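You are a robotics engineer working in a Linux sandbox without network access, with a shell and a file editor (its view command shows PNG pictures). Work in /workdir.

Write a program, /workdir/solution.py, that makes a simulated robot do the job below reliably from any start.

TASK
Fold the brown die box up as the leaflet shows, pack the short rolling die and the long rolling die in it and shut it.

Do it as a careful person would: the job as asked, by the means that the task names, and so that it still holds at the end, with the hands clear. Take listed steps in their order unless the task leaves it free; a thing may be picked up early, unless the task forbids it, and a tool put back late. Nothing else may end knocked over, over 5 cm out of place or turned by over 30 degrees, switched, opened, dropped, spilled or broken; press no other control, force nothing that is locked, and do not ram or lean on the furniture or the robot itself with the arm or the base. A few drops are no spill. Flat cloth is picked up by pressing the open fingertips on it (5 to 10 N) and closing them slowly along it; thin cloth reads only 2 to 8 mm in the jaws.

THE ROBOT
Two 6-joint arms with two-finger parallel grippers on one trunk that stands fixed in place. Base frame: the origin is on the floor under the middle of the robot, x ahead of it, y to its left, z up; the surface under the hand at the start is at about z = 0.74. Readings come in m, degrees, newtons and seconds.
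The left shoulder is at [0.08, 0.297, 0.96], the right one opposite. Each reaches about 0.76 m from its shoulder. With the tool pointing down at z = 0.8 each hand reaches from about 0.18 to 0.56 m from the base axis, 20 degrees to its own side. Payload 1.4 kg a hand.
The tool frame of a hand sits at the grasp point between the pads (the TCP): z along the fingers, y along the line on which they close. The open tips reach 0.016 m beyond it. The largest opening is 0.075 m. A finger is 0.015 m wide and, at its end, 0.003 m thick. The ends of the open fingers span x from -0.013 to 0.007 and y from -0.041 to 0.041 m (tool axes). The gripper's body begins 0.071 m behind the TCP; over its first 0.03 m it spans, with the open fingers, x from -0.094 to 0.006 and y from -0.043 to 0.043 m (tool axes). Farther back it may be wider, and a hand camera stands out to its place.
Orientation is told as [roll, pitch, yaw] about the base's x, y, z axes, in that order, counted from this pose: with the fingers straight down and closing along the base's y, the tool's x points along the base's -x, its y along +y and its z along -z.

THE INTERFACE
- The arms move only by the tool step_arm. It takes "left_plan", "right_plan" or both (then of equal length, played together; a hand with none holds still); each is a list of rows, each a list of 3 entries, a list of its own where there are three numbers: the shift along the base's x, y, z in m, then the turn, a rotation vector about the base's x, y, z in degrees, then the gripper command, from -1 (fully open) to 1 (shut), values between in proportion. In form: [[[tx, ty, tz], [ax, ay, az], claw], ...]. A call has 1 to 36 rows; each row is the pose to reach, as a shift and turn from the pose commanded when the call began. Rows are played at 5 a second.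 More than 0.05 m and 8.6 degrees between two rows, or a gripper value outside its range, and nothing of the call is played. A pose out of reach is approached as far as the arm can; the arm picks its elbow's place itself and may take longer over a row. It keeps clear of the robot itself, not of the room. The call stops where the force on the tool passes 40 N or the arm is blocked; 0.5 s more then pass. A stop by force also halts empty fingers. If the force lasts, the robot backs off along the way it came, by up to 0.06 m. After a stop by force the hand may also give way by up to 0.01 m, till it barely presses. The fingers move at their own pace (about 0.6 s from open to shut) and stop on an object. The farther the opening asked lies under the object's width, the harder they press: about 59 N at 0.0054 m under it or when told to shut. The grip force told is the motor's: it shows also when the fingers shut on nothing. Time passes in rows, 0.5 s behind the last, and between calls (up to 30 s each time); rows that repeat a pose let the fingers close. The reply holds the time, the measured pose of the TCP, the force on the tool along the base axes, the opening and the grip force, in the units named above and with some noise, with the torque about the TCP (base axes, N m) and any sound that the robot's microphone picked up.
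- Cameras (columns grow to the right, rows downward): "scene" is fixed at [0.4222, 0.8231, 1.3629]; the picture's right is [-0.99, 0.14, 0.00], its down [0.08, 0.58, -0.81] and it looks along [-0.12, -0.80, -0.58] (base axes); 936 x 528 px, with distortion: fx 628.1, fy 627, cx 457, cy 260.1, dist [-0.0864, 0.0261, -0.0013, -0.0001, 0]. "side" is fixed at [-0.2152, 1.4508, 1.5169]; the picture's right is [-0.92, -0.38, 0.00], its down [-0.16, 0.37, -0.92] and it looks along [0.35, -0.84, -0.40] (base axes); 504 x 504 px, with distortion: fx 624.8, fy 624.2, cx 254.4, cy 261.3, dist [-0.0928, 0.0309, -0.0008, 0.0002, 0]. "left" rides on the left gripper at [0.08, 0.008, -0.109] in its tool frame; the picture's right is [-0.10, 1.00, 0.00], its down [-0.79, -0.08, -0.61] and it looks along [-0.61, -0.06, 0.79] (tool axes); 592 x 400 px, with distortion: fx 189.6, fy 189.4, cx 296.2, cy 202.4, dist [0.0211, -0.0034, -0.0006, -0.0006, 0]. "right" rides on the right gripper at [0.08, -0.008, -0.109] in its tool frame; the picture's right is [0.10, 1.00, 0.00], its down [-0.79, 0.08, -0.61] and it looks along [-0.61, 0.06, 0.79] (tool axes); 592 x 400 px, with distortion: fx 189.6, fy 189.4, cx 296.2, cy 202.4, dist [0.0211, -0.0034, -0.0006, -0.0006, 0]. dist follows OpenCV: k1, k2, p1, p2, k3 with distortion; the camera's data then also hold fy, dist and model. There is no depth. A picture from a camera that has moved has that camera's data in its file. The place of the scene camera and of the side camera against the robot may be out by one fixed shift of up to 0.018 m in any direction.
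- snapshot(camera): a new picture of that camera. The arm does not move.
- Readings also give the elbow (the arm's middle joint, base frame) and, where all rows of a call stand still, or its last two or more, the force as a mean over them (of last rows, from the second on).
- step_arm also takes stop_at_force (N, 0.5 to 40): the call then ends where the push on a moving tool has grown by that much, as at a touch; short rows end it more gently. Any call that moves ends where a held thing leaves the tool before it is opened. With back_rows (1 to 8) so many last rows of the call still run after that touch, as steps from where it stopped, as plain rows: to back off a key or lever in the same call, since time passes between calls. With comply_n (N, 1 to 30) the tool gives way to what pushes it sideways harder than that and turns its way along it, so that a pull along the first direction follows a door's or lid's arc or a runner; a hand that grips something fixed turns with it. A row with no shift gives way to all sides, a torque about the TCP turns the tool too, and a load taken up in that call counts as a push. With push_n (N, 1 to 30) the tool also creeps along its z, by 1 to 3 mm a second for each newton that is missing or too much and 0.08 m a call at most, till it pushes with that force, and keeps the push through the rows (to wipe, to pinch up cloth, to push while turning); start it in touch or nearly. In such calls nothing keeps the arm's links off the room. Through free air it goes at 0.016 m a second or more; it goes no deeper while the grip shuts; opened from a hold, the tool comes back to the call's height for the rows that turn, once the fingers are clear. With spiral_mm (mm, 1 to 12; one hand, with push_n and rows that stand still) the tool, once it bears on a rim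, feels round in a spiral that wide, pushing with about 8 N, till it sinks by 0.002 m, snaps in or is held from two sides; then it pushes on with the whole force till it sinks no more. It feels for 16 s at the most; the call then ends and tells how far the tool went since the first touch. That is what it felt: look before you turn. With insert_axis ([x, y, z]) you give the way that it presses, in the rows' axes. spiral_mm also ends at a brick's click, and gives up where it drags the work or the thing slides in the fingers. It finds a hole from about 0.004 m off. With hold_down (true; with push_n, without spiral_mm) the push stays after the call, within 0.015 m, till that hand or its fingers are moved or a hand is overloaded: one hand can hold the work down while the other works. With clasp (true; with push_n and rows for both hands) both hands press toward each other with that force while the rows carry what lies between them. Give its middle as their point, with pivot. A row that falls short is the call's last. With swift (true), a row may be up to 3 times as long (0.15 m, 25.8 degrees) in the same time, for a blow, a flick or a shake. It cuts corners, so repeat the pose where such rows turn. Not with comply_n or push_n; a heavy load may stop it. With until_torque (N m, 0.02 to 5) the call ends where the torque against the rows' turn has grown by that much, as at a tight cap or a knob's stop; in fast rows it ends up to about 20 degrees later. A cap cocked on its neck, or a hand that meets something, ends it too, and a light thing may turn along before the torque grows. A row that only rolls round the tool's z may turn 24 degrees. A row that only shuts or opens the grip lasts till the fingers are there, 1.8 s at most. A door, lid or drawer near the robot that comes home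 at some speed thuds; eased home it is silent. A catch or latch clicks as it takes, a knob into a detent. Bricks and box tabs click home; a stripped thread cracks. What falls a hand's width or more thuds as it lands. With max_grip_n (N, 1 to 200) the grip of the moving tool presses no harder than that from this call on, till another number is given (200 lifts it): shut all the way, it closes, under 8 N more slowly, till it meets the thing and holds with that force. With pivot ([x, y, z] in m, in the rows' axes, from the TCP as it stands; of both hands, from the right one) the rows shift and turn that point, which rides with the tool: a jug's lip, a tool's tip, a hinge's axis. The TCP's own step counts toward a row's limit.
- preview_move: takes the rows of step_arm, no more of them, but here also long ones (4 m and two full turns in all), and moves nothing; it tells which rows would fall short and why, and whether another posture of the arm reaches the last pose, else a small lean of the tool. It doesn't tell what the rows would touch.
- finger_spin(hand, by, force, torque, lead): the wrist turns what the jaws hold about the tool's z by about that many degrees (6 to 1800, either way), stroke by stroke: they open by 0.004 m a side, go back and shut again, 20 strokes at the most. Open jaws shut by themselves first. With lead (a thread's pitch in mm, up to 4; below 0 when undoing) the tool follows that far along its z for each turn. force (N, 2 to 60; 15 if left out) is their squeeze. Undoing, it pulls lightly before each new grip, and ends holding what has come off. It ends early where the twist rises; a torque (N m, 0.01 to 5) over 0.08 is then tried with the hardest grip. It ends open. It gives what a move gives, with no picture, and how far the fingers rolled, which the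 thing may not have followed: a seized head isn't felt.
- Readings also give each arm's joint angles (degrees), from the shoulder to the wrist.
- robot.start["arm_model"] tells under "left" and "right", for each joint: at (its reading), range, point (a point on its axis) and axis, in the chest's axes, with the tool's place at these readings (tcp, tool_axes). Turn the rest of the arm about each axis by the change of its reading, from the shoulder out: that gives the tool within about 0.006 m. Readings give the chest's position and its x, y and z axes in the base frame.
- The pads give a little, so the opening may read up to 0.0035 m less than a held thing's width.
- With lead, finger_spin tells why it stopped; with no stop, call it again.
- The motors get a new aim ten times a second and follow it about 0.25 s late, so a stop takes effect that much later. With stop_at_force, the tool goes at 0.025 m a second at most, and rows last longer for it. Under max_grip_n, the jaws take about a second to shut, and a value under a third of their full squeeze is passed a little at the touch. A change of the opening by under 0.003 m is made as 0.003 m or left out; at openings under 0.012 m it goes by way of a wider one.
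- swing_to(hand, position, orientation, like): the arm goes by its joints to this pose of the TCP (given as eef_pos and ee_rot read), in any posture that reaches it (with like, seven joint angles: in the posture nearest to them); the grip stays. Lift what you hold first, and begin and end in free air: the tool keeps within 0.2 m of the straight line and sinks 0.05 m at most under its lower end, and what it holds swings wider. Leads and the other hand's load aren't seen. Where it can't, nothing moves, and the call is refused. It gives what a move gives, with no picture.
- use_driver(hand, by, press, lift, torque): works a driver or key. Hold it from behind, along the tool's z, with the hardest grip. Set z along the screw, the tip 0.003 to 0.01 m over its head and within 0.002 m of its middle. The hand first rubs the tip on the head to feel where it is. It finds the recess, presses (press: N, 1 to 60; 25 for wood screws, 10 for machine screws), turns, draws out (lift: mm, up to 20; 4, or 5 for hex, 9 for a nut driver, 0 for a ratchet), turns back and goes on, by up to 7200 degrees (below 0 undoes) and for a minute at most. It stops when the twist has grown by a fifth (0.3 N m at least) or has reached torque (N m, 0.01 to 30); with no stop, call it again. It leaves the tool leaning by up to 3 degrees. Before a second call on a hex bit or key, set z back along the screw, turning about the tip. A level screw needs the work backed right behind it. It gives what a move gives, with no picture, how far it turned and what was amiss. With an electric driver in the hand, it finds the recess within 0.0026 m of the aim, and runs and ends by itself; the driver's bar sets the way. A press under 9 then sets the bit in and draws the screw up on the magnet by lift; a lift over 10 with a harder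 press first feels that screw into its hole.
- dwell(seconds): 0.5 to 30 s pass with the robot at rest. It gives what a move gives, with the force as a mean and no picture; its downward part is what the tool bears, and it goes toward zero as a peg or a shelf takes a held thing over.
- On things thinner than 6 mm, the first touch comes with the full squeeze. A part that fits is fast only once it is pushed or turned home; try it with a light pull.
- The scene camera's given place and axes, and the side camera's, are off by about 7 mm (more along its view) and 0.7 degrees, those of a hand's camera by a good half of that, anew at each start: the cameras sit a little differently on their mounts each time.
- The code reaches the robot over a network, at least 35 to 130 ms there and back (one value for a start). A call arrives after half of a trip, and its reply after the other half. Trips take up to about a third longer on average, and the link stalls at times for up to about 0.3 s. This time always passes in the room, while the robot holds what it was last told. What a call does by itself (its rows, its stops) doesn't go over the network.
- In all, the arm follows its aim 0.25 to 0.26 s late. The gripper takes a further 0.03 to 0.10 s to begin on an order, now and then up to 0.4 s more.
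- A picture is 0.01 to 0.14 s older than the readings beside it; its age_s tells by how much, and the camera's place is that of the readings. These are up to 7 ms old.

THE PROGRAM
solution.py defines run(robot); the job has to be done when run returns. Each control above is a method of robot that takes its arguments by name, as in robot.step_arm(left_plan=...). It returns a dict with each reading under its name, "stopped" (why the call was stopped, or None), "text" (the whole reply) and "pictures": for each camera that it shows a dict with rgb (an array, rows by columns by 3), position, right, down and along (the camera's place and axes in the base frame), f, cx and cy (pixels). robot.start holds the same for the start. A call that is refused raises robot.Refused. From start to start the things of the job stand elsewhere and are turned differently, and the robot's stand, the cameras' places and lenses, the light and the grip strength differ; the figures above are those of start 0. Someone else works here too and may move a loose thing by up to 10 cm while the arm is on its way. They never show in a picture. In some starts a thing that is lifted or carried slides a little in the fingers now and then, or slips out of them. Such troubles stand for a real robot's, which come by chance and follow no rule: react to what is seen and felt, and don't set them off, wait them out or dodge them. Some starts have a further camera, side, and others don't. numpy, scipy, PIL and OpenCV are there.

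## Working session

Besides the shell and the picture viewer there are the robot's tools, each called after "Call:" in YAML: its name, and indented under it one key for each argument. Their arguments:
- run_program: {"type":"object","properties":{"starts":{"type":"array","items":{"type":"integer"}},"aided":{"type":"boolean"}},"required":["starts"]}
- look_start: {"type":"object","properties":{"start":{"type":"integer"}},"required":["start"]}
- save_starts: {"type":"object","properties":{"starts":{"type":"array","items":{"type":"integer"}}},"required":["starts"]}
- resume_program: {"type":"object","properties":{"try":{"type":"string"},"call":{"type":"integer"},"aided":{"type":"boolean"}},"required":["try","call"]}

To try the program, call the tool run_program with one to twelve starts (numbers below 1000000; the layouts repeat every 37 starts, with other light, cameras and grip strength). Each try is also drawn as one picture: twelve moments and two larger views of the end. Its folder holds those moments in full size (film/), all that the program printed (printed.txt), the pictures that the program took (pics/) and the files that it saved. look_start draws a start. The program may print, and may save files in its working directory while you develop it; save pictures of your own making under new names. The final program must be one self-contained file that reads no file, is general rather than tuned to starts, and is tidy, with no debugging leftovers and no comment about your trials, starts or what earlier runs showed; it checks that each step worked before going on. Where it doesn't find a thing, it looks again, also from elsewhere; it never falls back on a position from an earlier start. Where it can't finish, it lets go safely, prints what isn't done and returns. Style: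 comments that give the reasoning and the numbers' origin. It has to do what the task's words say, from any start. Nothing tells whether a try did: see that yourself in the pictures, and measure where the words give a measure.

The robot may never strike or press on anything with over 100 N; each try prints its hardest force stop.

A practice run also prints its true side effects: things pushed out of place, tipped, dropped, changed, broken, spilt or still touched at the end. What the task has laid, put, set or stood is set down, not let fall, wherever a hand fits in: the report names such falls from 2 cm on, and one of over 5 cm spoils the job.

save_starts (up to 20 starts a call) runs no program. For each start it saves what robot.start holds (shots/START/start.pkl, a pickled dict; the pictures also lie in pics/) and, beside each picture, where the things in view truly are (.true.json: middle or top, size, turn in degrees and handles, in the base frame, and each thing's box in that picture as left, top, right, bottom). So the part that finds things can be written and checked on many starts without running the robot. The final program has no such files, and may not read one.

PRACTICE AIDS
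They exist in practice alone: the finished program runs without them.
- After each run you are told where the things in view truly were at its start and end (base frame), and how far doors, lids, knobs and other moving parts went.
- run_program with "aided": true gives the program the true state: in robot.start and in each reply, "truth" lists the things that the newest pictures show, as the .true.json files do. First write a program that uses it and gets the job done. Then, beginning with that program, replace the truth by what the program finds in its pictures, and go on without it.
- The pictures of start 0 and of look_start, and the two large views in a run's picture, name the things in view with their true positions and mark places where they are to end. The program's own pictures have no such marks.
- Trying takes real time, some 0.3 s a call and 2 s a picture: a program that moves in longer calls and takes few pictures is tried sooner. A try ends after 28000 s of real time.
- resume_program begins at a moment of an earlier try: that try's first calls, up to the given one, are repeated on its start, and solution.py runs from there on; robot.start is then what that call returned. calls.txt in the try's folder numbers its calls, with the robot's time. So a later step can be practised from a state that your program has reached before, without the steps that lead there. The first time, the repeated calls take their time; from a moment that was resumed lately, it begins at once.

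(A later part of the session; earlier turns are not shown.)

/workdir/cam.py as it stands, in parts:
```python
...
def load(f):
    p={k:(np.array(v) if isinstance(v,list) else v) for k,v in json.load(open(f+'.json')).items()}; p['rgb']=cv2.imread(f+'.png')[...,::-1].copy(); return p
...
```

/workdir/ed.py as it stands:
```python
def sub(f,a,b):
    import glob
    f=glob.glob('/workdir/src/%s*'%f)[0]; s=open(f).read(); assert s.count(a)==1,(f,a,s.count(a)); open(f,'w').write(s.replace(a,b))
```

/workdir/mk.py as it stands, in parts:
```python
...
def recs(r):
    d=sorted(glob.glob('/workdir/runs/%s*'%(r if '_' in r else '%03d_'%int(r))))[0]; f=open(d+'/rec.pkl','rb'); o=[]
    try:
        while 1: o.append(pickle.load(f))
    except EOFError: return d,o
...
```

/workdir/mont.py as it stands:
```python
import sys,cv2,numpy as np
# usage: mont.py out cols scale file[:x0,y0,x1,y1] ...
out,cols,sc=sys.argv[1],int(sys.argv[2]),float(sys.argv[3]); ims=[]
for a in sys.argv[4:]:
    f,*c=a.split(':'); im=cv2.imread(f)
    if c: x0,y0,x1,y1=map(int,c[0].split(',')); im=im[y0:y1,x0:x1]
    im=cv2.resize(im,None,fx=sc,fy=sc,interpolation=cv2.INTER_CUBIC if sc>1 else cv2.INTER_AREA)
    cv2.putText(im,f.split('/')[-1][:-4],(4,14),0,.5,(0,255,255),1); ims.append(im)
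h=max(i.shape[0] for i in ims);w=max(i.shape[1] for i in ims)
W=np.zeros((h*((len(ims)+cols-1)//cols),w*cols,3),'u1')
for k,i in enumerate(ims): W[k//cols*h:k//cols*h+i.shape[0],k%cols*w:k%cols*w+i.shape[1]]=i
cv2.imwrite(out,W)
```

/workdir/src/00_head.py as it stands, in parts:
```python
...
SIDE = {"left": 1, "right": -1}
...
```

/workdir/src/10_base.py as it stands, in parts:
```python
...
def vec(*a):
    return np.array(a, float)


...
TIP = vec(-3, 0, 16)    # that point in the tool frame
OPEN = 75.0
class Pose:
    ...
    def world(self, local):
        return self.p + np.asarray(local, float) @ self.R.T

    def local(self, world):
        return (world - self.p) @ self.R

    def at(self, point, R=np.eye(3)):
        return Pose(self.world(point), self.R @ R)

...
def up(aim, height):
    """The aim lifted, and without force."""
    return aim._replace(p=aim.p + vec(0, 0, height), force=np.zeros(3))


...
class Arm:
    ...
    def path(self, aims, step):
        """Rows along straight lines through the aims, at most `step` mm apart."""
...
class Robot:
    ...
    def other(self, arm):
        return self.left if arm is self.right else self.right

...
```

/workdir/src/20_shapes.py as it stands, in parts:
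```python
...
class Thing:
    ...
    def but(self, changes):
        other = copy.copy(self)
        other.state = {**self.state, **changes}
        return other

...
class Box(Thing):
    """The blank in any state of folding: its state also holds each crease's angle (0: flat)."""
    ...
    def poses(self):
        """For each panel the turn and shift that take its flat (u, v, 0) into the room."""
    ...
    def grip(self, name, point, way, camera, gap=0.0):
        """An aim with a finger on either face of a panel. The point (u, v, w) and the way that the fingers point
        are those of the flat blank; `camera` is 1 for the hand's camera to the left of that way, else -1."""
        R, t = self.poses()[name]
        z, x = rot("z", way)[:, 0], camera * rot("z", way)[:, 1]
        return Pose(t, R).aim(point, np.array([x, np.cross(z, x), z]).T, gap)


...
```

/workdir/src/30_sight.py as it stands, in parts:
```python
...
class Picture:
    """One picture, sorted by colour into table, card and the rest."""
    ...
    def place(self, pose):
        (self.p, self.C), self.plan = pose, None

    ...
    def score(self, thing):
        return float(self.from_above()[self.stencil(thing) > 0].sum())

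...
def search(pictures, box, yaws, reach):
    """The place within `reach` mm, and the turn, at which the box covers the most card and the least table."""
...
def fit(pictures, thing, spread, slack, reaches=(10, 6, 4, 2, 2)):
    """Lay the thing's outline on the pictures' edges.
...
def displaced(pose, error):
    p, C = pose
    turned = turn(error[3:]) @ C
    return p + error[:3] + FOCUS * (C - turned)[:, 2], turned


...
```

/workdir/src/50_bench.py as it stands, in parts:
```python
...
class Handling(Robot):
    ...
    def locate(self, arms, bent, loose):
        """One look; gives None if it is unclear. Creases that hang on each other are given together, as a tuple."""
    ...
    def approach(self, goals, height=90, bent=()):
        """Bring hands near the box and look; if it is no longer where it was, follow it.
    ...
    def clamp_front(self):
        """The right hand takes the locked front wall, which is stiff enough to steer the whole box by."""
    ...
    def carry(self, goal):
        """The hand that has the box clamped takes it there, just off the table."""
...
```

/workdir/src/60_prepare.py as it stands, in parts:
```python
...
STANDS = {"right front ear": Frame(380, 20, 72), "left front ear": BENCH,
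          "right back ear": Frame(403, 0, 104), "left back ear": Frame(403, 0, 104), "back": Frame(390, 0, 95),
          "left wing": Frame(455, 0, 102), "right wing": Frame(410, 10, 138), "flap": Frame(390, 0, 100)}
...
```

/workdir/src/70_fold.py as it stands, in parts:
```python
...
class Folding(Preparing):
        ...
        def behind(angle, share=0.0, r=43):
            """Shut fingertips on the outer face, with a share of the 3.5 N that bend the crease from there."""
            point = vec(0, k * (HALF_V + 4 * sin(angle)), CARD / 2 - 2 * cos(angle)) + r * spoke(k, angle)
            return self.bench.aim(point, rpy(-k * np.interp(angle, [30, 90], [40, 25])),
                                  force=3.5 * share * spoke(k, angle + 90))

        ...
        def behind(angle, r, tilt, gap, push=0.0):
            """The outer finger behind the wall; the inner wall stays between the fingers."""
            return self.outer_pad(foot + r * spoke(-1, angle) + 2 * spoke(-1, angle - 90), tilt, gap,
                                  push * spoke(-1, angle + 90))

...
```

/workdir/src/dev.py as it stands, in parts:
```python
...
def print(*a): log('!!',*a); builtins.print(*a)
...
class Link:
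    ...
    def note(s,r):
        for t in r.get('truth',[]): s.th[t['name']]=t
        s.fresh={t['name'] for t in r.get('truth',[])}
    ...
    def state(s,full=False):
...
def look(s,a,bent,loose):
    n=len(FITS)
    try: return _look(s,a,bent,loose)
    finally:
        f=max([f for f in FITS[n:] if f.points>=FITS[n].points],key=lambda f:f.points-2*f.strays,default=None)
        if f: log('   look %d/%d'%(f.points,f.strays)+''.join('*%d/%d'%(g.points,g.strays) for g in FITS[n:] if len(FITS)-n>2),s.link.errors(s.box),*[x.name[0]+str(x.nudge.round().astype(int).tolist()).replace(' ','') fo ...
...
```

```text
truly, at the end (base frame, m): brown die box middle [0.385, -0.004, 0.741], turned 0.0 degrees; short rolling die middle [0.404, 0.02, 0.751], turned 178.0 degrees; brown die box inside top [0.385, -0.002, 0.743], turned 0.0 degrees; long rolling die middle [0.398, -0.02, 0.751], turned -180.0 degrees; leaflet middle [0.566, -0.369, 0.873], turned -104.0 degrees; brown die box wall top middle [0.385, -0.057, 0.795], turned to 80.1 degrees (shut 90.0, open 0.0); brown die box left back ear middle [0.337, 0.05, 0.768], turned to 89.5 degrees (shut 90.0, open 0.0); brown die box front wall middle [0.385, -0.061, 0.768], turned to 89.5 degrees (shut 90.0, open 0.0); brown die box back wall middle [0.385, 0.054, 0.768], turned to 87.6 degrees (shut 90.0, open 0.0); brown die box inner wall middle [0.385, -0.054, 0.769], turned to 99.0 degrees (shut 90.0, open 0.0); brown die box lid flap middle [0.385, -0.049, 0.771], turned to 86.6 degrees (shut 90.0, open 0.0); brown die box right front ear middle [0.432, -0.057, 0.768], turned to 89.6 degrees (shut 90.0, open 0.0); brown die box right back ear middle [0.432, 0.05, 0.768], turned to 89.5 degrees (shut 90.0, open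 0.0); brown die box left lid wing middle [0.312, 0.001, 0.775], turned to 89.8 degrees (shut 90.0, open 0.0); brown die box left side middle [0.308, -0.004, 0.768], turned to 89.5 degrees (shut 90.0, open 0.0); brown die box lid middle [0.385, 0.003, 0.794], turned to 93.1 degrees (shut 90.0, open 0.0)
truly, parts that move: brown die box left lid wing turns from 90 (shut) to 0 (open) degrees: 0 at the start, 0 to 151.7 on the way, 89.8 at the end; brown die box lid flap turns from 90 (shut) to 0 (open) degrees: -0 at the start, -15.7 to 113.8 on the way, 86.6 at the end; brown die box lid turns from 90 (shut) to 0 (open) degrees: -0 at the start, -0.2 to 93.2 on the way, 93.1 at the end; brown die box left back ear turns from 90 (shut) to 0 (open) degrees: 0 at the start, -6.9 to 151.8 on the way, 89.5 at the end; brown die box front wall turns from 90 (shut) to 0 (open) degrees: -0 at the start, -0 to 91 on the way, 89.5 at the end; brown die box wall top turns from 90 (shut) to 0 (open) degrees: -0 at the start, -0 to 104.9 on the way, 80.1 at the end; brown die box right front ear turns from 90 (shut) to 0 (open) degrees: -0 at the start, -9.8 to 155.3 on the way, 89.6 at the end; brown die box back wall turns from 90 (shut) to 0 (open) degrees: -0 at the start, -0.6 to 90.5 on the way, 87.6 at the end
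The box is folded, packed and shut.

start 133: the program ran to its end; ended at 958 s after 397 calls; force stops 0; side effects: none; picture: runs/065_start133/film.png
truly, at the start (base frame, m): brown die box middle [0.362, -0.063, 0.741], turned -86.0 degrees; short rolling die middle [0.464, 0.232, 0.748], turned -105.0 degrees; brown die box inside top [0.364, -0.063, 0.743], turned -86.0 degrees; long rolling die middle [0.285, -0.327, 0.748], turned -23.0 degrees; brown die box left side middle [0.355, 0.04, 0.741], turned to -0.0 degrees (shut 90.0, open 0.0); brown die box left front ear middle [0.272, 0.033, 0.741], turned to -0.0 degrees (shut 90.0, open 0.0); brown die box right side middle [0.37, -0.166, 0.741], turned to -0.0 degrees (shut 90.0, open 0.0); brown die box right back ear middle [0.453, -0.16, 0.741], turned to 0.0 degrees (shut 90.0, open 0.0); brown die box right front ear middle [0.288, -0.172, 0.741], turned to -0.0 degrees (shut 90.0, open 0.0); brown die box left back ear middle [0.437, 0.046, 0.741], turned to 0.0 degrees (shut 90.0, open 0.0); brown die box front wall middle [0.279, -0.07, 0.741], turned to -0.0 degrees (shut 90.0, open 0.0); brown die box wall top middle [0.25, -0.072, 0.741], turned to -0.0 degrees (shut 90.0, open 0.0); brown die box back wall middle [0.446, -0.057, 0.741], turned to -0.0 degrees (shut 90.0, open 0.0); brown die box right lid wing middle [0.533, -0.141, 0.741], turned to 0.0 degrees (shut 90.0, open 0.0); brown die box inner wall middle [0.22, -0.074, 0.741], turned to -0.0 degrees (shut 90.0, open 0.0); brown die box left lid wing middle [0.519, 0.039, 0.741], turned to 0.0 degrees (shut 90.0, open 0.0)
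truly, at the end (base frame, m): brown die box middle [0.383, -0.002, 0.741], turned 1.0 degrees; short rolling die middle [0.404, 0.027, 0.751], turned 180.0 degrees; brown die box inside top [0.383, 0.0, 0.743], turned 1.0 degrees; long rolling die middle [0.394, -0.016, 0.751], turned 2.0 degrees; brown die box wall top middle [0.384, -0.056, 0.795], turned to 79.5 degrees (shut 90.0, open 0.0); brown die box left front ear middle [0.337, -0.056, 0.768], turned to 89.6 degrees (shut 90.0, open 0.0); brown die box left back ear middle [0.335, 0.05, 0.768], turned to 89.5 degrees (shut 90.0, open 0.0); brown die box front wall middle [0.385, -0.059, 0.768], turned to 89.6 degrees (shut 90.0, open 0.0); brown die box back wall middle [0.382, 0.056, 0.768], turned to 87.7 degrees (shut 90.0, open 0.0); brown die box inner wall middle [0.384, -0.052, 0.769], turned to 99.6 degrees (shut 90.0, open 0.0); brown die box lid flap middle [0.384, -0.047, 0.771], turned to 86.6 degrees (shut 90.0, open 0.0); brown die box right back ear middle [0.43, 0.052, 0.768], turned to 89.5 degrees (shut 90.0, open 0.0); brown die box right front ear middle [0.432, -0.055, 0.768], turned to 89.6 degrees (shut 90.0, open 0.0); brown die box left lid wing middle [0.311, 0.001, 0.775], turned to 89.2 degrees (shut 90.0, open 0.0); brown die box lid middle [0.383, 0.005, 0.794], turned to 93.2 degrees (shut 90.0, open 0.0); brown die box left side middle [0.307, -0.004, 0.768], turned to 89.5 degrees (shut 90.0, open 0.0)
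truly, parts that move: brown die box left side turns from 90 (shut) to 0 (open) degrees: -0 at the start, -0 to 138.6 on the way, 89.5 at the end; brown die box left front ear turns from 90 (shut) to 0 (open) degrees: -0 at the start, -8.2 to 154.4 on the way, 89.6 at the end; brown die box right side turns from 90 (shut) to 0 (open) degrees: -0 at the start, -0 to 140.2 on the way, 89.3 at the end; brown die box right back ear turns from 90 (shut) to 0 (open) degrees: 0 at the start, -11.4 to 150.7 on the way, 89.5 at the end; brown die box right front ear turns from 90 (shut) to 0 (open) degrees: -0 at the start, -11.4 to 155.9 on the way, 89.6 at the end; brown die box left back ear turns from 90 (shut) to 0 (open) degrees: 0 at the start, -8.2 to 152.3 on the way, 89.5 at the end; brown die box front wall turns from 90 (shut) to 0 (open) degrees: -0 at the start, -0.1 to 91.2 on the way, 89.6 at the end; brown die box wall top turns from 90 (shut) to 0 (open) degrees: -0 at the start, -0 to 101.5 on the way, 79.5 at the end
The box is folded, packed and shut.

start 134: the program ran to its end; ended at 953 s after 391 calls; force stops 0; side effects: none; picture: runs/065_start134/film.png
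truly, at the start (base frame, m): brown die box middle [0.44, -0.024, 0.741], turned -16.0 degrees; short rolling die middle [0.401, 0.247, 0.748], turned -36.0 degrees; brown die box inside top [0.441, -0.023, 0.743], turned -16.0 degrees; long rolling die middle [0.634, -0.219, 0.748], turned -160.0 degrees; brown die box left lid wing middle [0.399, 0.159, 0.741], turned to 0.0 degrees (shut 90.0, open 0.0); brown die box left back ear middle [0.364, 0.084, 0.741], turned to 0.0 degrees (shut 90.0, open 0.0); brown die box lid middle [0.485, 0.131, 0.741], turned to -0.0 degrees (shut 90.0, open 0.0); brown die box lid flap middle [0.505, 0.201, 0.741], turned to -0.0 degrees (shut 90.0, open 0.0); brown die box back wall middle [0.463, 0.056, 0.741], turned to -0.0 degrees (shut 90.0, open 0.0); brown die box left side middle [0.341, 0.005, 0.741], turned to -0.0 degrees (shut 90.0, open 0.0); brown die box right lid wing middle [0.573, 0.108, 0.741], turned to 0.0 degrees (shut 90.0, open 0.0); brown die box left front ear middle [0.318, -0.075, 0.741], turned to -0.0 degrees (shut 90.0, open 0.0); brown die box right back ear middle [0.562, 0.027, 0.741], turned to 0.0 degrees (shut 90.0, open 0.0); brown die box front wall middle [0.417, -0.104, 0.741], turned to -0.0 degrees (shut 90.0, open 0.0); brown die box right side middle [0.539, -0.053, 0.741], turned to -0.0 degrees (shut 90.0, open 0.0); brown die box wall top middle [0.409, -0.133, 0.741], turned to -0.0 degrees (shut 90.0, open 0.0)
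truly, at the end (base frame, m): brown die box middle [0.386, 0.001, 0.741], turned 3.0 degrees; short rolling die middle [0.407, 0.03, 0.751], turned -5.0 degrees; brown die box inside top [0.385, 0.003, 0.743], turned 3.0 degrees; long rolling die middle [0.393, -0.01, 0.751], turned -177.0 degrees; brown die box left front ear middle [0.341, -0.055, 0.768], turned to 89.6 degrees (shut 90.0, open 0.0); brown die box left back ear middle [0.335, 0.052, 0.768], turned to 89.4 degrees (shut 90.0, open 0.0); brown die box wall top middle [0.389, -0.052, 0.795], turned to 81.6 degrees (shut 90.0, open 0.0); brown die box back wall middle [0.382, 0.059, 0.768], turned to 87.6 degrees (shut 90.0, open 0.0); brown die box front wall middle [0.389, -0.056, 0.768], turned to 89.5 degrees (shut 90.0, open 0.0); brown die box inner wall middle [0.388, -0.048, 0.769], turned to 97.5 degrees (shut 90.0, open 0.0); brown die box lid flap middle [0.388, -0.044, 0.772], turned to 87.2 degrees (shut 90.0, open 0.0); brown die box right back ear middle [0.43, 0.057, 0.768], turned to 89.4 degrees (shut 90.0, open 0.0); brown die box right front ear middle [0.436, -0.05, 0.768], turned to 89.6 degrees (shut 90.0, open 0.0); brown die box lid middle [0.385, 0.008, 0.794], turned to 92.6 degrees (shut 90.0, open 0.0); brown die box left lid wing middle [0.313, 0.002, 0.775], turned to 90.1 degrees (shut 90.0, open 0.0); brown die box left side middle [0.309, -0.003, 0.768], turned to 89.3 degrees (shut 90.0, open 0.0)
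truly, parts that move: brown die box left lid wing turns from 90 (shut) to 0 (open) degrees: 0 at the start, 0 to 152.1 on the way, 90.1 at the end; brown die box left back ear turns from 90 (shut) to 0 (open) degrees: 0 at the start, -9.5 to 155.2 on the way, 89.4 at the end; brown die box lid turns from 90 (shut) to 0 (open) degrees: -0 at the start, -0.1 to 92.6 on the way, 92.6 at the end; brown die box lid flap turns from 90 (shut) to 0 (open) degrees: -0 at the start, -17.4 to 111 on the way, 87.2 at the end; brown die box back wall turns from 90 (shut) to 0 (open) degrees: -0 at the start, -0.5 to 90.5 on the way, 87.6 at the end; brown die box left side turns from 90 (shut) to 0 (open) degrees: -0 at the start, -0 to 139.3 on the way, 89.3 at the end; brown die box right lid wing turns from 90 (shut) to 0 (open) degrees: 0 at the start, 0 to 152.3 on the way, 90.3 at the end; brown die box left front ear turns from 90 (shut) to 0 (open) degrees: -0 at the start, -9.6 to 153.7 on the way, 89.6 at the end
The box is folded, packed and shut.

start 135: the program ran to its end; ended at 783 s after 325 calls; force stops 0; side effects: none; picture: runs/065_start135/film.png
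truly, at the start (base frame, m): brown die box middle [0.524, 0.133, 0.741], turned 92.0 degrees; short rolling die middle [0.4, 0.424, 0.748], turned 173.0 degrees; brown die box inside top [0.522, 0.133, 0.743], turned 92.0 degrees; long rolling die middle [0.391, -0.162, 0.748], turned 169.0 degrees; brown die box left lid wing middle [0.362, 0.038, 0.741], turned to 0.0 degrees (shut 90.0, open 0.0); brown die box lid flap middle [0.289, 0.126, 0.741], turned to -0.0 degrees (shut 90.0, open 0.0); brown die box right lid wing middle [0.358, 0.219, 0.741], turned to 0.0 degrees (shut 90.0, open 0.0); brown die box lid middle [0.363, 0.128, 0.741], turned to -0.0 degrees (shut 90.0, open 0.0); brown die box left back ear middle [0.444, 0.027, 0.741], turned to 0.0 degrees (shut 90.0, open 0.0); brown die box right back ear middle [0.439, 0.233, 0.741], turned to 0.0 degrees (shut 90.0, open 0.0); brown die box back wall middle [0.441, 0.13, 0.741], turned to -0.0 degrees (shut 90.0, open 0.0); brown die box right side middle [0.521, 0.236, 0.741], turned to -0.0 degrees (shut 90.0, open 0.0); brown die box left side middle [0.527, 0.029, 0.741], turned to -0.0 degrees (shut 90.0, open 0.0); brown die box right front ear middle [0.604, 0.238, 0.741], turned to -0.0 degrees (shut 90.0, open 0.0); brown die box left front ear middle [0.609, 0.032, 0.741], turned to -0.0 degrees (shut 90.0, open 0.0); brown die box front wall middle [0.607, 0.135, 0.741], turned to -0.0 degrees (shut 90.0, open 0.0)
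truly, at the end (base frame, m): brown die box middle [0.456, 0.006, 0.741], turned 13.0 degrees; short rolling die middle [0.4, 0.424, 0.748], turned 173.0 degrees; brown die box inside top [0.455, 0.007, 0.743], turned 13.0 degrees; long rolling die middle [0.34, -0.413, 0.748], turned 180.0 degrees; brown die box lid flap middle [0.415, 0.185, 0.866], turned to 0.8 degrees (shut 90.0, open 0.0); brown die box left lid wing middle [0.337, 0.115, 0.817], turned to 0.2 degrees (shut 90.0, open 0.0); brown die box lid middle [0.426, 0.134, 0.815], turned to -0.0 degrees (shut 90.0, open 0.0); brown die box right lid wing middle [0.514, 0.156, 0.817], turned to 0.2 degrees (shut 90.0, open 0.0); brown die box back wall middle [0.439, 0.079, 0.76], turned to 44.3 degrees (shut 90.0, open 0.0); brown die box left front ear middle [0.421, -0.057, 0.769], turned to 89.6 degrees (shut 90.0, open 0.0); brown die box left back ear middle [0.397, 0.046, 0.769], turned to 91.5 degrees (shut 90.0, open 0.0); brown die box wall top middle [0.468, -0.047, 0.795], turned to 82.3 degrees (shut 90.0, open 0.0); brown die box right back ear middle [0.49, 0.069, 0.768], turned to 87.4 degrees (shut 90.0, open 0.0); brown die box left side middle [0.381, -0.012, 0.768], turned to 88.9 degrees (shut 90.0, open 0.0); brown die box front wall middle [0.468, -0.05, 0.768], turned to 89.5 degrees (shut 90.0, open 0.0); brown die box inner wall middle [0.467, -0.043, 0.769], turned to 96.8 degrees (shut 90.0, open 0.0)
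truly, parts that move: brown die box left lid wing turns from 90 (shut) to 0 (open) degrees: 0 at the start, 0 to 0.2 on the way, 0.2 at the end; brown die box lid flap turns from 90 (shut) to 0 (open) degrees: -0 at the start, -0 to 0.9 on the way, 0.8 at the end; brown die box right lid wing turns from 90 (shut) to 0 (open) degrees: 0 at the start, 0 to 0.3 on the way, 0.2 at the end; brown die box lid turns from 90 (shut) to 0 (open) degrees: -0 at the start, -0.1 to 10.3 on the way, -0 at the end; brown die box left back ear turns from 90 (shut) to 0 (open) degrees: 0 at the start, -10.4 to 155.6 on the way, 91.5 at the end; brown die box right back ear turns from 90 (shut) to 0 (open) degrees: 0 at the start, -9.8 to 150.3 on the way, 87.4 at the end; brown die box back wall turns from 90 (shut) to 0 (open) degrees: -0 at the start, -0.6 to 90.5 on the way, 44.3 at the end; brown die box right side turns from 90 (shut) to 0 (open) degrees: -0 at the start, -0 to 139.4 on the way, 89.6 at the end
Could not fold the left wing: the left hand holds 0.0 mm, not 3.
Could not fold the left wing: the left hand holds 0.0 mm, not 3.
Could not fold the left wing: the left hand holds 0.0 mm, not 3.
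Could not fold the left wing: the left hand holds 0.0 mm, not 3.
Not done: fold the left wing, fold the right wing, fold the flap, stand the lid up, pack the short die, pack the long die, shut the lid, clear the hands.
```

```bash
cd /workdir; ls runs/065_start135/pics/*.png | xargs -n1 basename | tail -32 | tr '\n' ' '; tail -75 runs/065_start135/calls.txt | awk '{printf "%s:%s:%s ", $1,$2,substr($4,1,2)}'; cat lib.py | head -60
```

```text
198_right.png 199_scene.png 201_left.png 202_scene.png 239_right.png 240_scene.png 247_left.png 248_scene.png 255_left.png 256_scene.png 258_left.png 259_scene.png 266_left.png 267_scene.png 270_left.png 271_scene.png 278_left.png 279_scene.png 283_left.png 284_scene.png 297_right.png 298_scene.png 303_left.png 304_scene.png 317_right.png 318_scene.png 323_left.png 324_scene.png 337_right.png 338_scene.png 343_left.png 344_scene.png 251:624.6:st 252:625.7:st 253:625.8:sn 254:626.0:sn 255:630.0:st 256:631.5:st 257:632.5:st 258:634.2:st 259:636.0:st 260:641.3:st 261:642.1:st 262:645.2:st 263:647.0:st 264:650.3:st 265:651.2:st 266:655.1:st 267:655.2:sn 268:655.4:sn 269:659.5:st 270:660.7:st 271:668.6:st 272:670.0:st 273:670.1:sn 274:670.3:sn 275:674.2:st 276:675.6:st 277:676.6:st 278:678.3:st 279:680.1:st 280:685.4:st 281:686.2:st 282:689.3:st 283:691.1:st 284:694.4:st 285:695.2:st 286:699.4:st 287:699.5:sn 288:699.7:sn 289:703.5:st 290:704.8:st 291:712.6:st 292:714.1:st 293:714.2:sn 294:714.4:sn 295:718.1:st 296:719.6:st 297:720.6:st 298:722.3:st 299:724.1:st 300:729.4:st 301:730.2:st 302:733.4:st 303:735.2:st 304:738.5:st 305:739.4:st 306:743.2:st 307:743.4:sn 308:743.5:sn 309:747.5:st 310:748.8:st 311:756.7:st 312:758.1:st 313:758.3:sn 314:758.4:sn 315:762.3:st 316:763.7:st 317:764.8:st 318:766.4:st 319:768.3:st 320:773.6:st 321:774.4:st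 322:777.5:st 323:779.3:st 324:782.6:st 325:783.4:st import glob,pickle,sys
exec(''.join(open(f).read()+'\n' for f in sorted(glob.glob('/workdir/src/[0-9]*.py'))))
SH={'left side':'Ls','right side':'Rs','left front ear':'Lf','right front ear':'Rf','left back ear':'Lb','right back ear':'Rb','front wall':'F','wall top':'T','inner wall':'I','back wall':'B','lid':'Lid','left lid wing':'Lw','right lid wing':'Rw','lid flap':'Fl'}
MINE={k:k.replace('lid ','').replace(' wall','').replace('wall ','') for k in SH}
import mk
def recs(r):
    d,o=mk.recs(r)
    for e in o:
        if 'pic' in e:
            f=glob.glob(d+'/pics/*_%s.png'%e['cam']); k=[x for x in o if x.get('cam')==e['cam']].index(e) if 0 else [x['n'] for x in o if x.get('cam')==e['cam']].index(e['n'])
            f=[x for x in sorted(f) if '/000_' not in x]; f=f[len(f)-sum(x.get('cam')==e['cam'] for x in o):]
            e['file']=f[k]; e['pic']['rgb']=cv2.imread(f[k])[...,::-1].copy()
    return o
def truebox(th):
    b=th['brown die box']; B=Box(b['centre'][0]*1000,b['centre'][1]*1000,b['yaw']+90)
    return B.but({m:th['brown die box '+k]['now'] for k,m in MINE.items() if 'brown die box '+k in th})
def draw(data,P,thing,S=2,reach=2):
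    im=cv2.resize(data['rgb'][...,::-1].copy(),None,fx=S,fy=S,interpolation=cv2.INTER_CUBIC)
    w,_=P.outline(thing)
    for x in P.project(w@np.vstack(thing.solids())): cv2.circle(im,tuple(((x+.5)*S-.5).round().astype(int).tolist()),1,(0,0,255),-1)
    for x in P.edges(thing,reach)[2]: cv2.circle(im,tuple(((x+.5)*S-.5).round().astype(int).tolist()),1,(255,255,0),-1)
    return im
```

View /workdir/runs/065_start135/film.png

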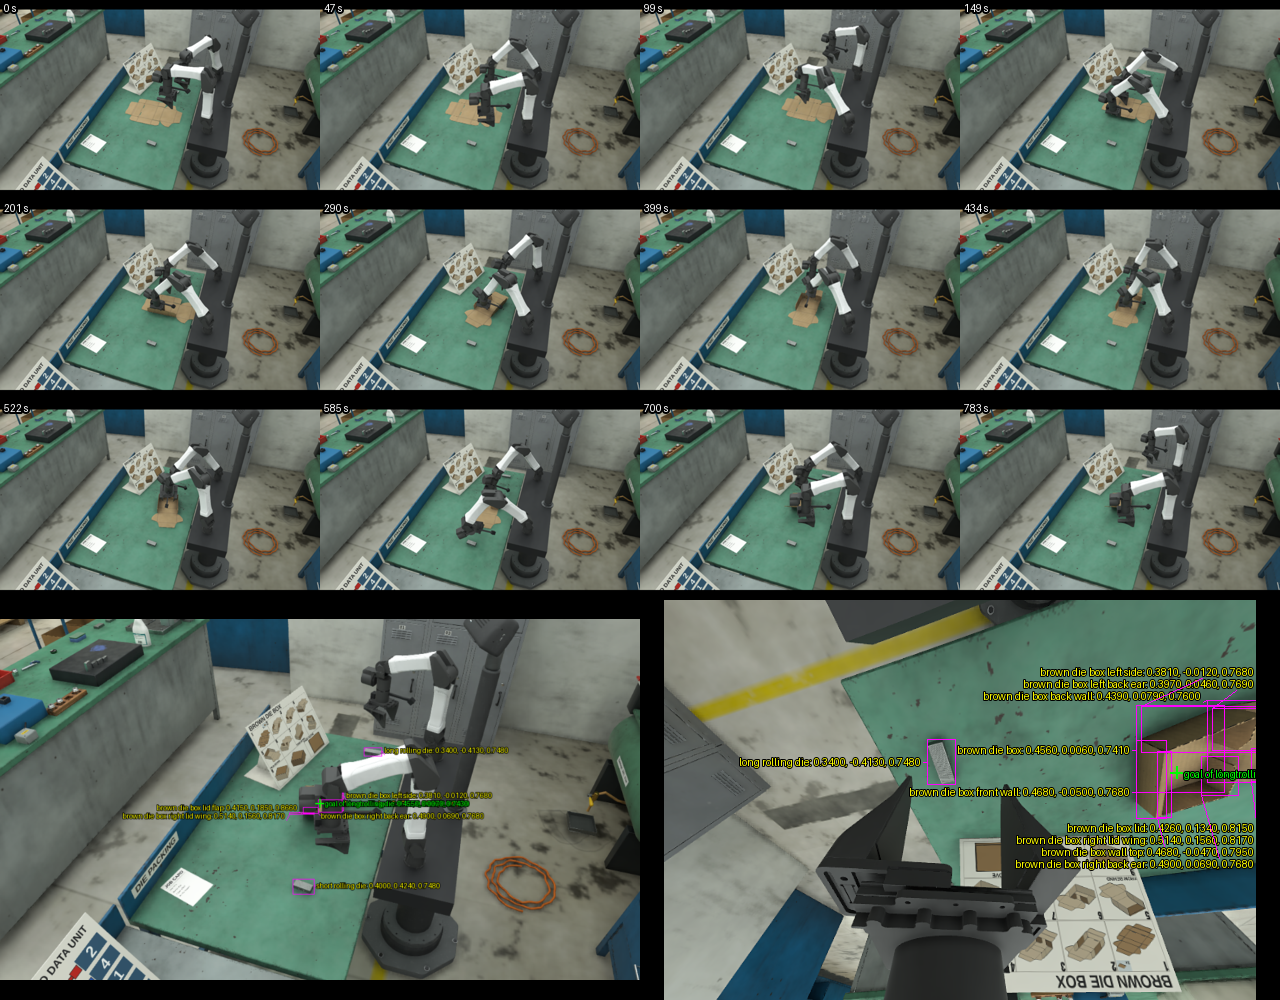

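```bash
cd /workdir && P=runs/065_start135/pics; python3 mont.py v/m.png 3 0.72 $P/258_left.png $P/266_left.png $P/270_left.png $P/278_left.png $P/283_left.png $P/284_scene.png:180,100,772,500 $P/297_right.png $P/303_left.png $P/271_scene.png:180,100,772,500; for f in 258 266 270 278 283 303 323 343; do python3 -c "
import json;J=json.load(open('$P/${f}_left.json'));print($f,[round(x*1000) for x in J['position']],[round(x,2) for x in J['along']])"; done
```

```text
258 [349, 213, 926] [0.17, -0.93, -0.34]
266 [350, 216, 925] [0.17, -0.93, -0.34]
270 [261, 394, 870] [0.69, -0.62, -0.38]
278 [264, 331, 1079] [0.7, -0.42, -0.58]
283 [312, 248, 970] [-0.12, -0.81, -0.57]
303 [309, 252, 968] [-0.11, -0.81, -0.57]
323 [309, 246, 971] [-0.11, -0.81, -0.58]
343 [308, 252, 967] [-0.11, -0.82, -0.56]
```

View /workdir/v/m.png

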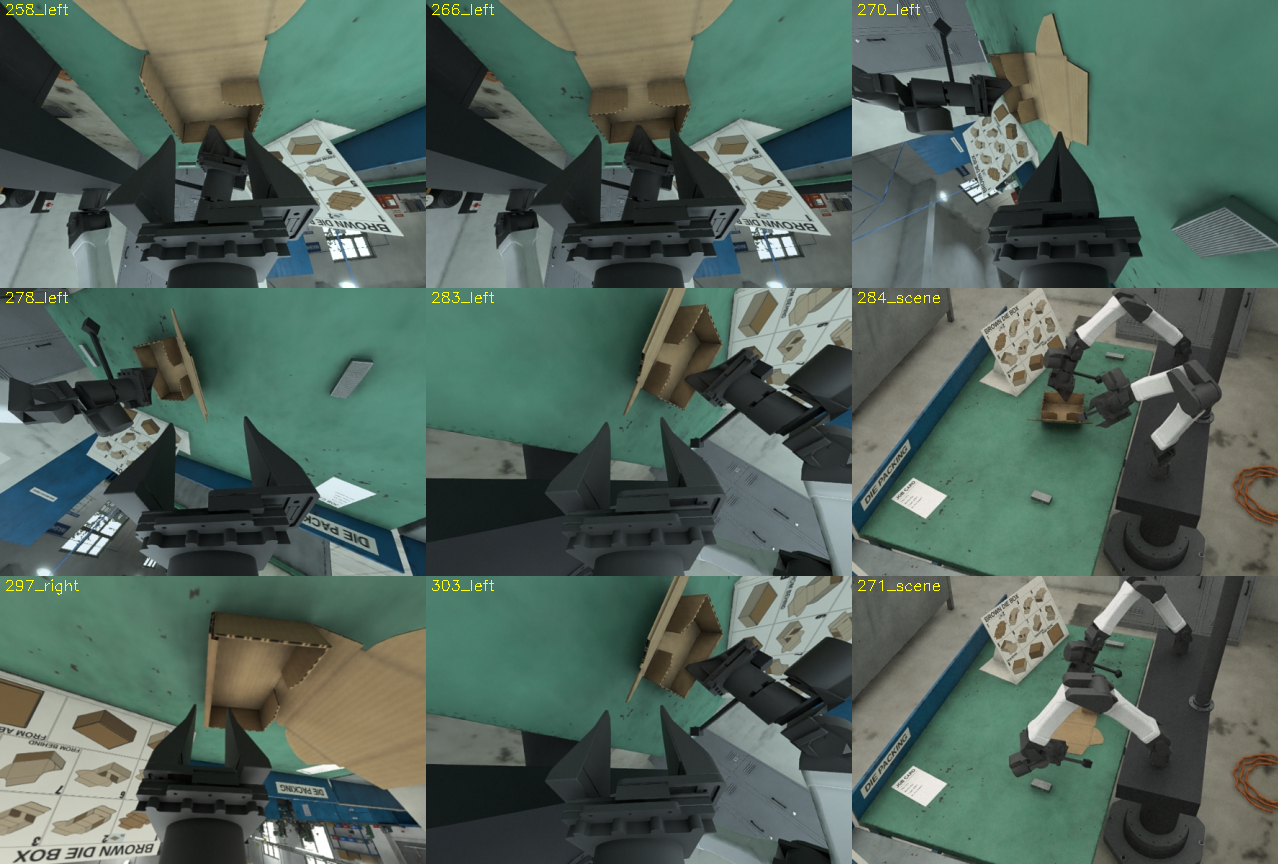

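```bash
cd /workdir && grep -h -A3 "raise_back:2[01]" runs/05[45]_start*/log.txt | grep -o "Lid=[0-9-]*" | sort -t= -k2 -n | uniq -c | tr '\n' ' '; echo
cat > e135.py <<'EOF'
from lib import *
import json,time
P='runs/065_start135/pics/'
def load(n):
    J=json.load(open(P+n+'.json')); J['rgb']=cv2.imread(P+n+'.png')[...,::-1].copy(); return J
T=Box(456,6,103).but({'back':44.3,'lid':0,'front':89.5,'top':82,'inner':97,'left side':89,'right side':89.6,'left front ear':90,'right front ear':90,'left back ear':91.5,'right back ear':87.4})
def cal(n,T):
    D=load(n); p=Picture(D); t=search([p],T,T.state['yaw']+np.arange(-8,9,2),60)
    a,b=t.frame,T.frame; p.place((b.world(a.local(p.p)),b.R@a.R.T@p.C))
    r=fit([p],T,{},(15,4),(16,10,6,4,3,2,2)); print(n,r.points,r.strays); return D,p
if __name__=='__main__':
    ps=[cal(n,T) for n in('343_left','344_scene','337_right')]
    G=T.but({'back':45,'lid':25})
    for name,use in(('left+scene',ps[:2]),('right+scene',ps[1:])):
        pics=[p for _,p in use]; sc=lambda b:sum(p.score(b) for p in pics)
        print(name,'true',sc(T),'guess',sc(G))
        for back in 40,44,50: print(back,[int(sc(T.but({'back':back,'lid':l}))) for l in range(0,41,4)])
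        for g in [(45,25),(45,12),(40,0),(40,10),(50,0)]:
            B=T.but(dict(zip(('back','lid'),g))); t=time.time()
            r=fit([copy.copy(p) for p in pics],B,{**{k:1.5 for k in B.state},'x':6,'y':6,'yaw':2,'back':10,'lid':10,'left wing':10},(1.5,.25),(12,8,5,3,2,2))
            print(g,r.points,r.strays,[round(r.thing.state[k]) for k in('back','lid','left wing')],round(time.time()-t,2))
EOF
python3 e135.py
```

```text
      1 Lid=21       1 Lid=22       1 Lid=24 
343_left 151 1
344_scene 119 2
337_right 130 15
left+scene true 10946.2470703125 guess 8940.623046875
40 [9263, 10328, 10431, 10018, 9491, 8680, 8048, 7939, 8941, 9334, 9093]
44 [10875, 10159, 9681, 9082, 8253, 7633, 8326, 9324, 9107, 8913, 8570]
50 [9471, 8862, 8065, 7507, 8433, 9178, 8968, 8694, 8232, 7733, 7121]
(45, 25) 253 6 [44, 0, 0] 0.12
(45, 12) 244 0 [45, -1, 0] 0.12
(40, 0) 267 3 [44, 1, 0] 0.12
(40, 10) 238 10 [25, 29, 9] 0.12
(50, 0) 231 13 [36, 14, 1] 0.12
right+scene true 33990.626953125 guess 28476.671875
40 [31430, 33219, 33777, 33162, 32262, 31278, 30395, 29511, 28674, 27881, 27129]
44 [33937, 33554, 32657, 31678, 30756, 29947, 29018, 28182, 27352, 26430, 25668]
50 [32135, 31162, 30289, 29439, 28472, 27448, 26416, 25760, 25175, 24654, 24015]
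(45, 25) 246 13 [44, 0, 5] 0.11
(45, 12) 246 13 [44, 0, 5] 0.11
(40, 0) 249 14 [45, -1, 4] 0.11
(40, 10) 255 11 [40, 6, 9] 0.11
(50, 0) 248 16 [45, -1, 4] 0.11
```

```bash
cd /workdir && cat > e135b.py <<'EOF'
from e135 import *
S=json.load(open(P+'000_left.json')); print({k:v for k,v in S.items() if k in('position','along')})
mp=vec(80,8,-109); mC=np.array([[-0.10,1.0,0],[-0.79,-0.08,-0.61],[-0.61,-0.06,0.79]]).T; u,_,v=np.linalg.svd(mC); mC=u@v
for n in '283_left','303_left','323_left','343_left':
    D,p=cal(n,T); R=p.C@mC.T; tip=p.p+R@(TIP-mp); end=tip+55*R[:,2]
    Rl,t=T.poses()['lid']; print(' tip after 55 mm in flat coords',(Rl.T@(end-t)).round(),'z',(Rl.T@R[:,2]).round(2),'y',(Rl.T@R[:,1]).round(2),'cam shift',(p.p-1000*np.array(D['position'])).round())
a=T.but({'left wing':32}).grip('left wing',(174,97,-10),200,1,55); print('wanted',(Rl.T@(a.p-t)).round(),(Rl.T@a.R[:,2]).round(2),(Rl.T@a.R[:,1]).round(2))
EOF
python3 e135b.py; tail -75 runs/065_start135/calls.txt | sed -n 1,10p; ls runs/065_start135
```

```text
{'position': [0.2184, 0.2667, 1.1069], 'along': [0.6192, -0.0498, -0.7837]}
283_left 154 3
 tip after 55 mm in flat coords [166.  96.  11.] z [-0.94 -0.29 -0.19] y [-0.01 -0.52  0.86] cam shift [ 7.  0. -4.]
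303_left 151 2
 tip after 55 mm in flat coords [168.  98.   9.] z [-0.93 -0.3  -0.2 ] y [-0.01 -0.52  0.85] cam shift [ 8. -1. -3.]
323_left 161 2
 tip after 55 mm in flat coords [167.  98.  11.] z [-0.93 -0.3  -0.22] y [-0.03 -0.52  0.85] cam shift [ 8. -1. -2.]
343_left 151 1
 tip after 55 mm in flat coords [169.  97.  10.] z [-0.93 -0.29 -0.2 ] y [-0.01 -0.53  0.85] cam shift [10. -0. -1.]
wanted [174.  99.   5.] [-0.94 -0.29 -0.18] [ 0.   -0.53  0.85]
251 624.6 s step_arm
252 625.7 s step_arm
253 625.8 s snapshot
254 626.0 s snapshot
255 630.0 s step_arm
256 631.5 s step_arm
257 632.5 s step_arm
258 634.2 s step_arm
259 636.0 s step_arm
260 641.3 s step_arm
calls.txt
film
film.png
pics
printed.txt
solution.py
```

```bash
cd /workdir && cat > e135c.py <<'EOF'
from e135 import *
class H(Handling):
    def __init__(s,box,pics): s.box=box; s.pics=pics; s.eyes=s; 
    def take(s,arm=None): return s.pics.pop(0)
class A:
    def renew(s): pass
def go(names,prior,bent):
    pics=[copy.copy(CAL[n]) for n in names]
    for p in pics: p.arm=A()
    h=H(prior,pics); h.locate([1]*(len(names)-1),bent,False); return h.box
import io,contextlib
with contextlib.redirect_stdout(io.StringIO()): CAL={n:cal(n,T)[1] for n in('283_left','284_scene','303_left','304_scene','343_left','344_scene')}
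if __name__=='__main__':
  for prior in (45,25,0),(45,12,0),(44,0,0),(40,6,0),(44,0,90),(44,0,110):
    for d in (0,0),(5,0),(-5,3),(0,-5):
        B=T.but({'back':prior[0],'lid':prior[1],'left wing':prior[2],'x':456+d[0],'y':6+d[1]})
        r=go(('283_left','284_scene'),B,[('back','lid'),'left wing']); print(prior if d==(0,0) else '',[round(r.state[k]) for k in('back','lid','left wing')],end='')
    print()
EOF
python3 e135c.py; grep -h -A2 "fold the left wing" -A8 runs/055_start5[3-6]/log.txt | cut -c1-100 | head -24; sed -n 228,236p runs/065_start135/calls.txt | tr '\n' ';'; sed -n 237,250p runs/065_start135/calls.txt | tr '\n' ';'
```

```text
(45, 25, 0) [43, 1, 0] [22, 34, 11] [43, 1, 0] [23, 37, 1]
(45, 12, 0) [35, 18, -1] [44, 1, 0] [22, 33, 11] [23, 37, 1]
(44, 0, 0) [44, 1, 0] [44, 1, 0] [44, 1, 0] [44, 1, 0]
(40, 6, 0) [44, 1, 0] [44, 1, 0] [44, 1, 0] [44, 1, 0]
(44, 0, 90) [46, -2, 90] [44, 1, 0] [46, -2, 90] [46, -2, 90]
(44, 0, 110) [46, -2, 110] [44, 1, 0] [46, -2, 110] [46, -2, 110]
# 13 fold the left wing t=610
258 carry:5 r-2,-4,-1 g8.5 @=450,7,0,103,0
259 travel:2 
260 travel:2 l-1,1,-4 
   look 228/3*212/7*228/3*169/0*177/0 y-4 Lid+5
263 fold_wing:14 
264 clamp:3 g2.1 Lid=4 Lw=32 @=452,8,0,102,0
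265 fold_wing:18 g2.0 B=43 Lw=151 Fl=-14 @=450,8,1,105,0
266 fold_wing:19 
--
# 13 fold the left wing t=786
340 carry:5 g8.6 @=449,3,1,103,0
341 travel:2 
342 travel:2 
   look 334/15*334/15*334/15*334/15*334/15 
345 fold_wing:14 
346 clamp:3 g2.2 Lw=32 @=451,4,1,102,0
347 fold_wing:18 g2.2 B=37 Lid=11 Lw=151 Fl=-16 @=450,3,0,104,0
348 fold_wing:19 
--
# 13 fold the left wing t=705
297 carry:5 g8.8 @=456,0,1,102,0
298 travel:2 
299 travel:2 
228 548.4 s snapshot;229 548.6 s snapshot;230 551.5 s step_arm;231 559.4 s step_arm;232 560.8 s step_arm;233 567.4 s dwell;234 571.1 s step_arm;235 573.9 s step_arm;236 574.1 s snapshot;237 574.2 s snapshot;238 578.5 s step_arm;239 584.4 s step_arm;240 584.5 s snapshot;241 584.7 s snapshot;242 588.0 s step_arm;243 594.5 s step_arm;244 597.5 s step_arm;245 605.2 s dwell;246 609.6 s step_arm;247 611.9 s step_arm;248 612.0 s snapshot;249 612.2 s snapshot;250 616.7 s step_arm;
```

```bash
cd /workdir && cat > e135d.py <<'EOF'
from e135c import *
from collections import Counter
rng=np.random.default_rng(1); out=Counter()
base=dict(CAL)
for i in range(40):
    for n in base:
        p=copy.copy(base[n]); p.place(displaced((p.p,p.C),rng.normal(size=6)*np.repeat((1.5,.25),3))); CAL[n]=p
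    b,l=[(45,25),(45,12),(44,0),(22,34)][i%4]
    B=T.but({'back':b,'lid':l,'left wing':0,'x':456+rng.normal()*4,'y':3+rng.normal()*4,'yaw':102+rng.normal()})
    r=go(('283_left','284_scene'),B,[('back','lid'),'left wing'])
    out[((b,l),'ok' if abs(r.state['back']-44)<5 and abs(r.state['lid'])<7 else 'lid wrong','wing %d'%(10*round(r.state['left wing']/10)))]+=1
for k,v in sorted(out.items()): print(k,v)
EOF
python3 e135d.py
python3 - <<'EOF'
import sys,glob; sys.path.insert(0,'/workdir'); import mk
o=[]
for d in sorted(glob.glob('/workdir/runs/05[45]_start*')):
    _,rec=mk.recs(d.split('/')[-1]); r=[r for r in rec if r['step']==13]
    if r and 'brown die box lid' in r[0]['th']: o.append(tuple(round(r[0]['th']['brown die box '+k]['now']) for k in('back wall','lid','lid flap')))
print(o)
EOF
```

```text
((22, 34), 'lid wrong', 'wing 0') 4
((22, 34), 'lid wrong', 'wing 10') 1
((22, 34), 'ok', 'wing 0') 2
((22, 34), 'ok', 'wing 80') 3
((44, 0), 'ok', 'wing 0') 10
((45, 12), 'lid wrong', 'wing 0') 1
((45, 12), 'ok', 'wing 0') 9
((45, 25), 'lid wrong', 'wing 0') 1
((45, 25), 'lid wrong', 'wing 10') 1
((45, 25), 'lid wrong', 'wing 90') 1
((45, 25), 'ok', 'wing 0') 6
((45, 25), 'ok', 'wing 80') 1
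[(46, 1, 1), (44, 23, 1), (46, 0, 1), (46, 1, 1), (46, 0, 1), (43, 22, 1), (46, 1, 1), (46, 1, 1), (44, 24, 1), (42, 1, 1), (44, 22, 1), (46, 1, 1), (46, 1, 1), (46, 21, 1), (46, 0, 1), (45, 1, 1), (46, 1, 1), (46, 1, 1), (46, 1, 1), (45, 24, 1), (45, 1, 1), (46, 2, 1)]
```

```bash
cd /workdir && cat > /tmp/p.py <<'EOF'
import sys; sys.path.insert(0,'/workdir')
from ed import sub
sub('50','''        self.box = None
        self.holder''','''        self.box = None
        self.noted = set()      # the creases that may have been folded by now
        self.holder''')
sub('50','''        self.box = self.box.but(changes)
''','''        self.box = self.box.but(changes)
        self.noted.update(changes)
''')
sub('50','''            trial = max((guesses[-1].but(dict(zip(group, angles)))
                         for angles in itertools.product(range(0, 111, 10), repeat=len(group))), key=score)
            guesses += [trial] * (score(trial) > score(guesses[-1]) + 60)
''','''            # Card in front of card does not show, so an untouched panel is only sought near flat. And seen
            # edge-on, two creases can stand in for each other, so the runners-up are fitted too.
            ranges = [range(0, 111 if name in self.noted else 21, 10) for name in group]
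            trials = sorted((guesses[-1].but(dict(zip(group, each))) for each in itertools.product(*ranges)), key=score)
            guesses += [trial for trial in trials[-len(group) ** 2:] if score(trial) > score(guesses[-1]) + 60]
''')
sub('50','''    def overhead(self):''','''    def look_round(self, bent):
        """Look from the front and from behind: a panel that is edge-on to one camera shows its face to the other."""
        self.approach(lambda: [(arm, arm.lookout) for arm in self.arms], height=max(150, self.overhead()), bent=bent)

    def overhead(self):''')
sub('70','''    def behind_back(self,''','''    def hold_at(self, stand, bent):
        """The right hand holds the box for a fold of the lid's. If it has let go, a try has failed, and what is
        known of these creases is in doubt."""
        if self.holder is None:
            self.look_round(bent)
        self.clamp_front()
        self.carry(STANDS[stand])

    def behind_back(self,''')
sub('70','''        arm, at = self.left, self.behind_back
        self.clamp_front()
        self.carry(STANDS["back"])
        self.approach(lambda: [(arm, up(at(3, 235), 60))], height=self.overhead(), bent=[("back", "lid")])
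''','''        arm, at, bent = self.left, self.behind_back, [("back", "lid")]
        self.hold_at("back", bent)
        self.approach(lambda: [(arm, up(at(3, 235), 60))], height=self.overhead(), bent=bent)
''')
sub('70','''        self.note({"back": 45, "lid": 25})
        self.approach(lambda: [(arm, arm.lookout)], bent=[("back", "lid")])
''','''        # The lid is left straight or, if its crease is the weaker one, at about 23 degrees.
        self.note({"back": 45, "lid": 11})
        self.approach(lambda: [(arm, arm.lookout)], bent=bent)
''')
sub('70','''        arm, k, name = self.left, SIDE[side], side + " wing"
''','''        arm, k, name = self.left, SIDE[side], side + " wing"
        bent = [("back", "lid"), name]
''')
sub('70','''        self.clamp_front()
        self.carry(STANDS[name])
        self.approach(lambda: [(arm, at(32, 55, 55, w=-10))], height=200, bent=[("back", "lid"), name])
''','''        self.hold_at(name, bent)
        self.approach(lambda: [(arm, at(32, 55, 55, w=-10))], height=200, bent=bent)
''')
sub('70','''self.look(arm, bent=[("back", "lid"), name])''','''self.look(arm, bent=bent)''')
sub('70','''lid brought low."""
        arm = self.left
''','''lid brought low."""
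        arm, bent = self.left, [("back", "lid"), "flap"]
''')
sub('70','''        self.clamp_front()
        self.carry(STANDS["flap"])
        self.approach(lambda: [(arm, at(*angles(), OPEN, 60))], height=220, bent=[("back", "lid"), "flap"])
''','''        self.hold_at("flap", bent)
        self.approach(lambda: [(arm, at(*angles(), OPEN, 60))], height=220, bent=bent)
''')
sub('70','''self.look(arm, bent=[("back", "lid"), "flap"])''','''self.look(arm, bent=bent)''')
sub('80','''        # A gaping lid hardly shows from above, so it is looked at from the front and from behind.
        self.approach(lambda: [(each, each.lookout) for each in self.arms], height=150, bent=bent)
''','''        self.look_round(bent)
''')
sub('dev',"if k in('heard',)","if k in('heard','noted')")
EOF
python3 /tmp/p.py; awk 'length>120' src/[0-9]*.py
sed -i 's/s.box=box; s.pics=pics; s.eyes=s; /s.box=box; s.pics=pics; s.eyes=s; s.noted={"back","lid"}|set(sys.argv[1:]) /' e135c.py
python3 e135d.py; echo; python3 e135d.py "left wing"
```

```text
((22, 34), 'lid wrong', 'wing 0') 3
((22, 34), 'ok', 'wing 0') 7
((44, 0), 'ok', 'wing 0') 10
((45, 12), 'ok', 'wing 0') 10
((45, 25), 'ok', 'wing 0') 10

((22, 34), 'lid wrong', 'wing 0') 2
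((22, 34), 'ok', 'wing 0') 7
((22, 34), 'ok', 'wing 110') 1
((44, 0), 'ok', 'wing 0') 10
((45, 12), 'ok', 'wing 0') 10
((45, 25), 'ok', 'wing 0') 10
```

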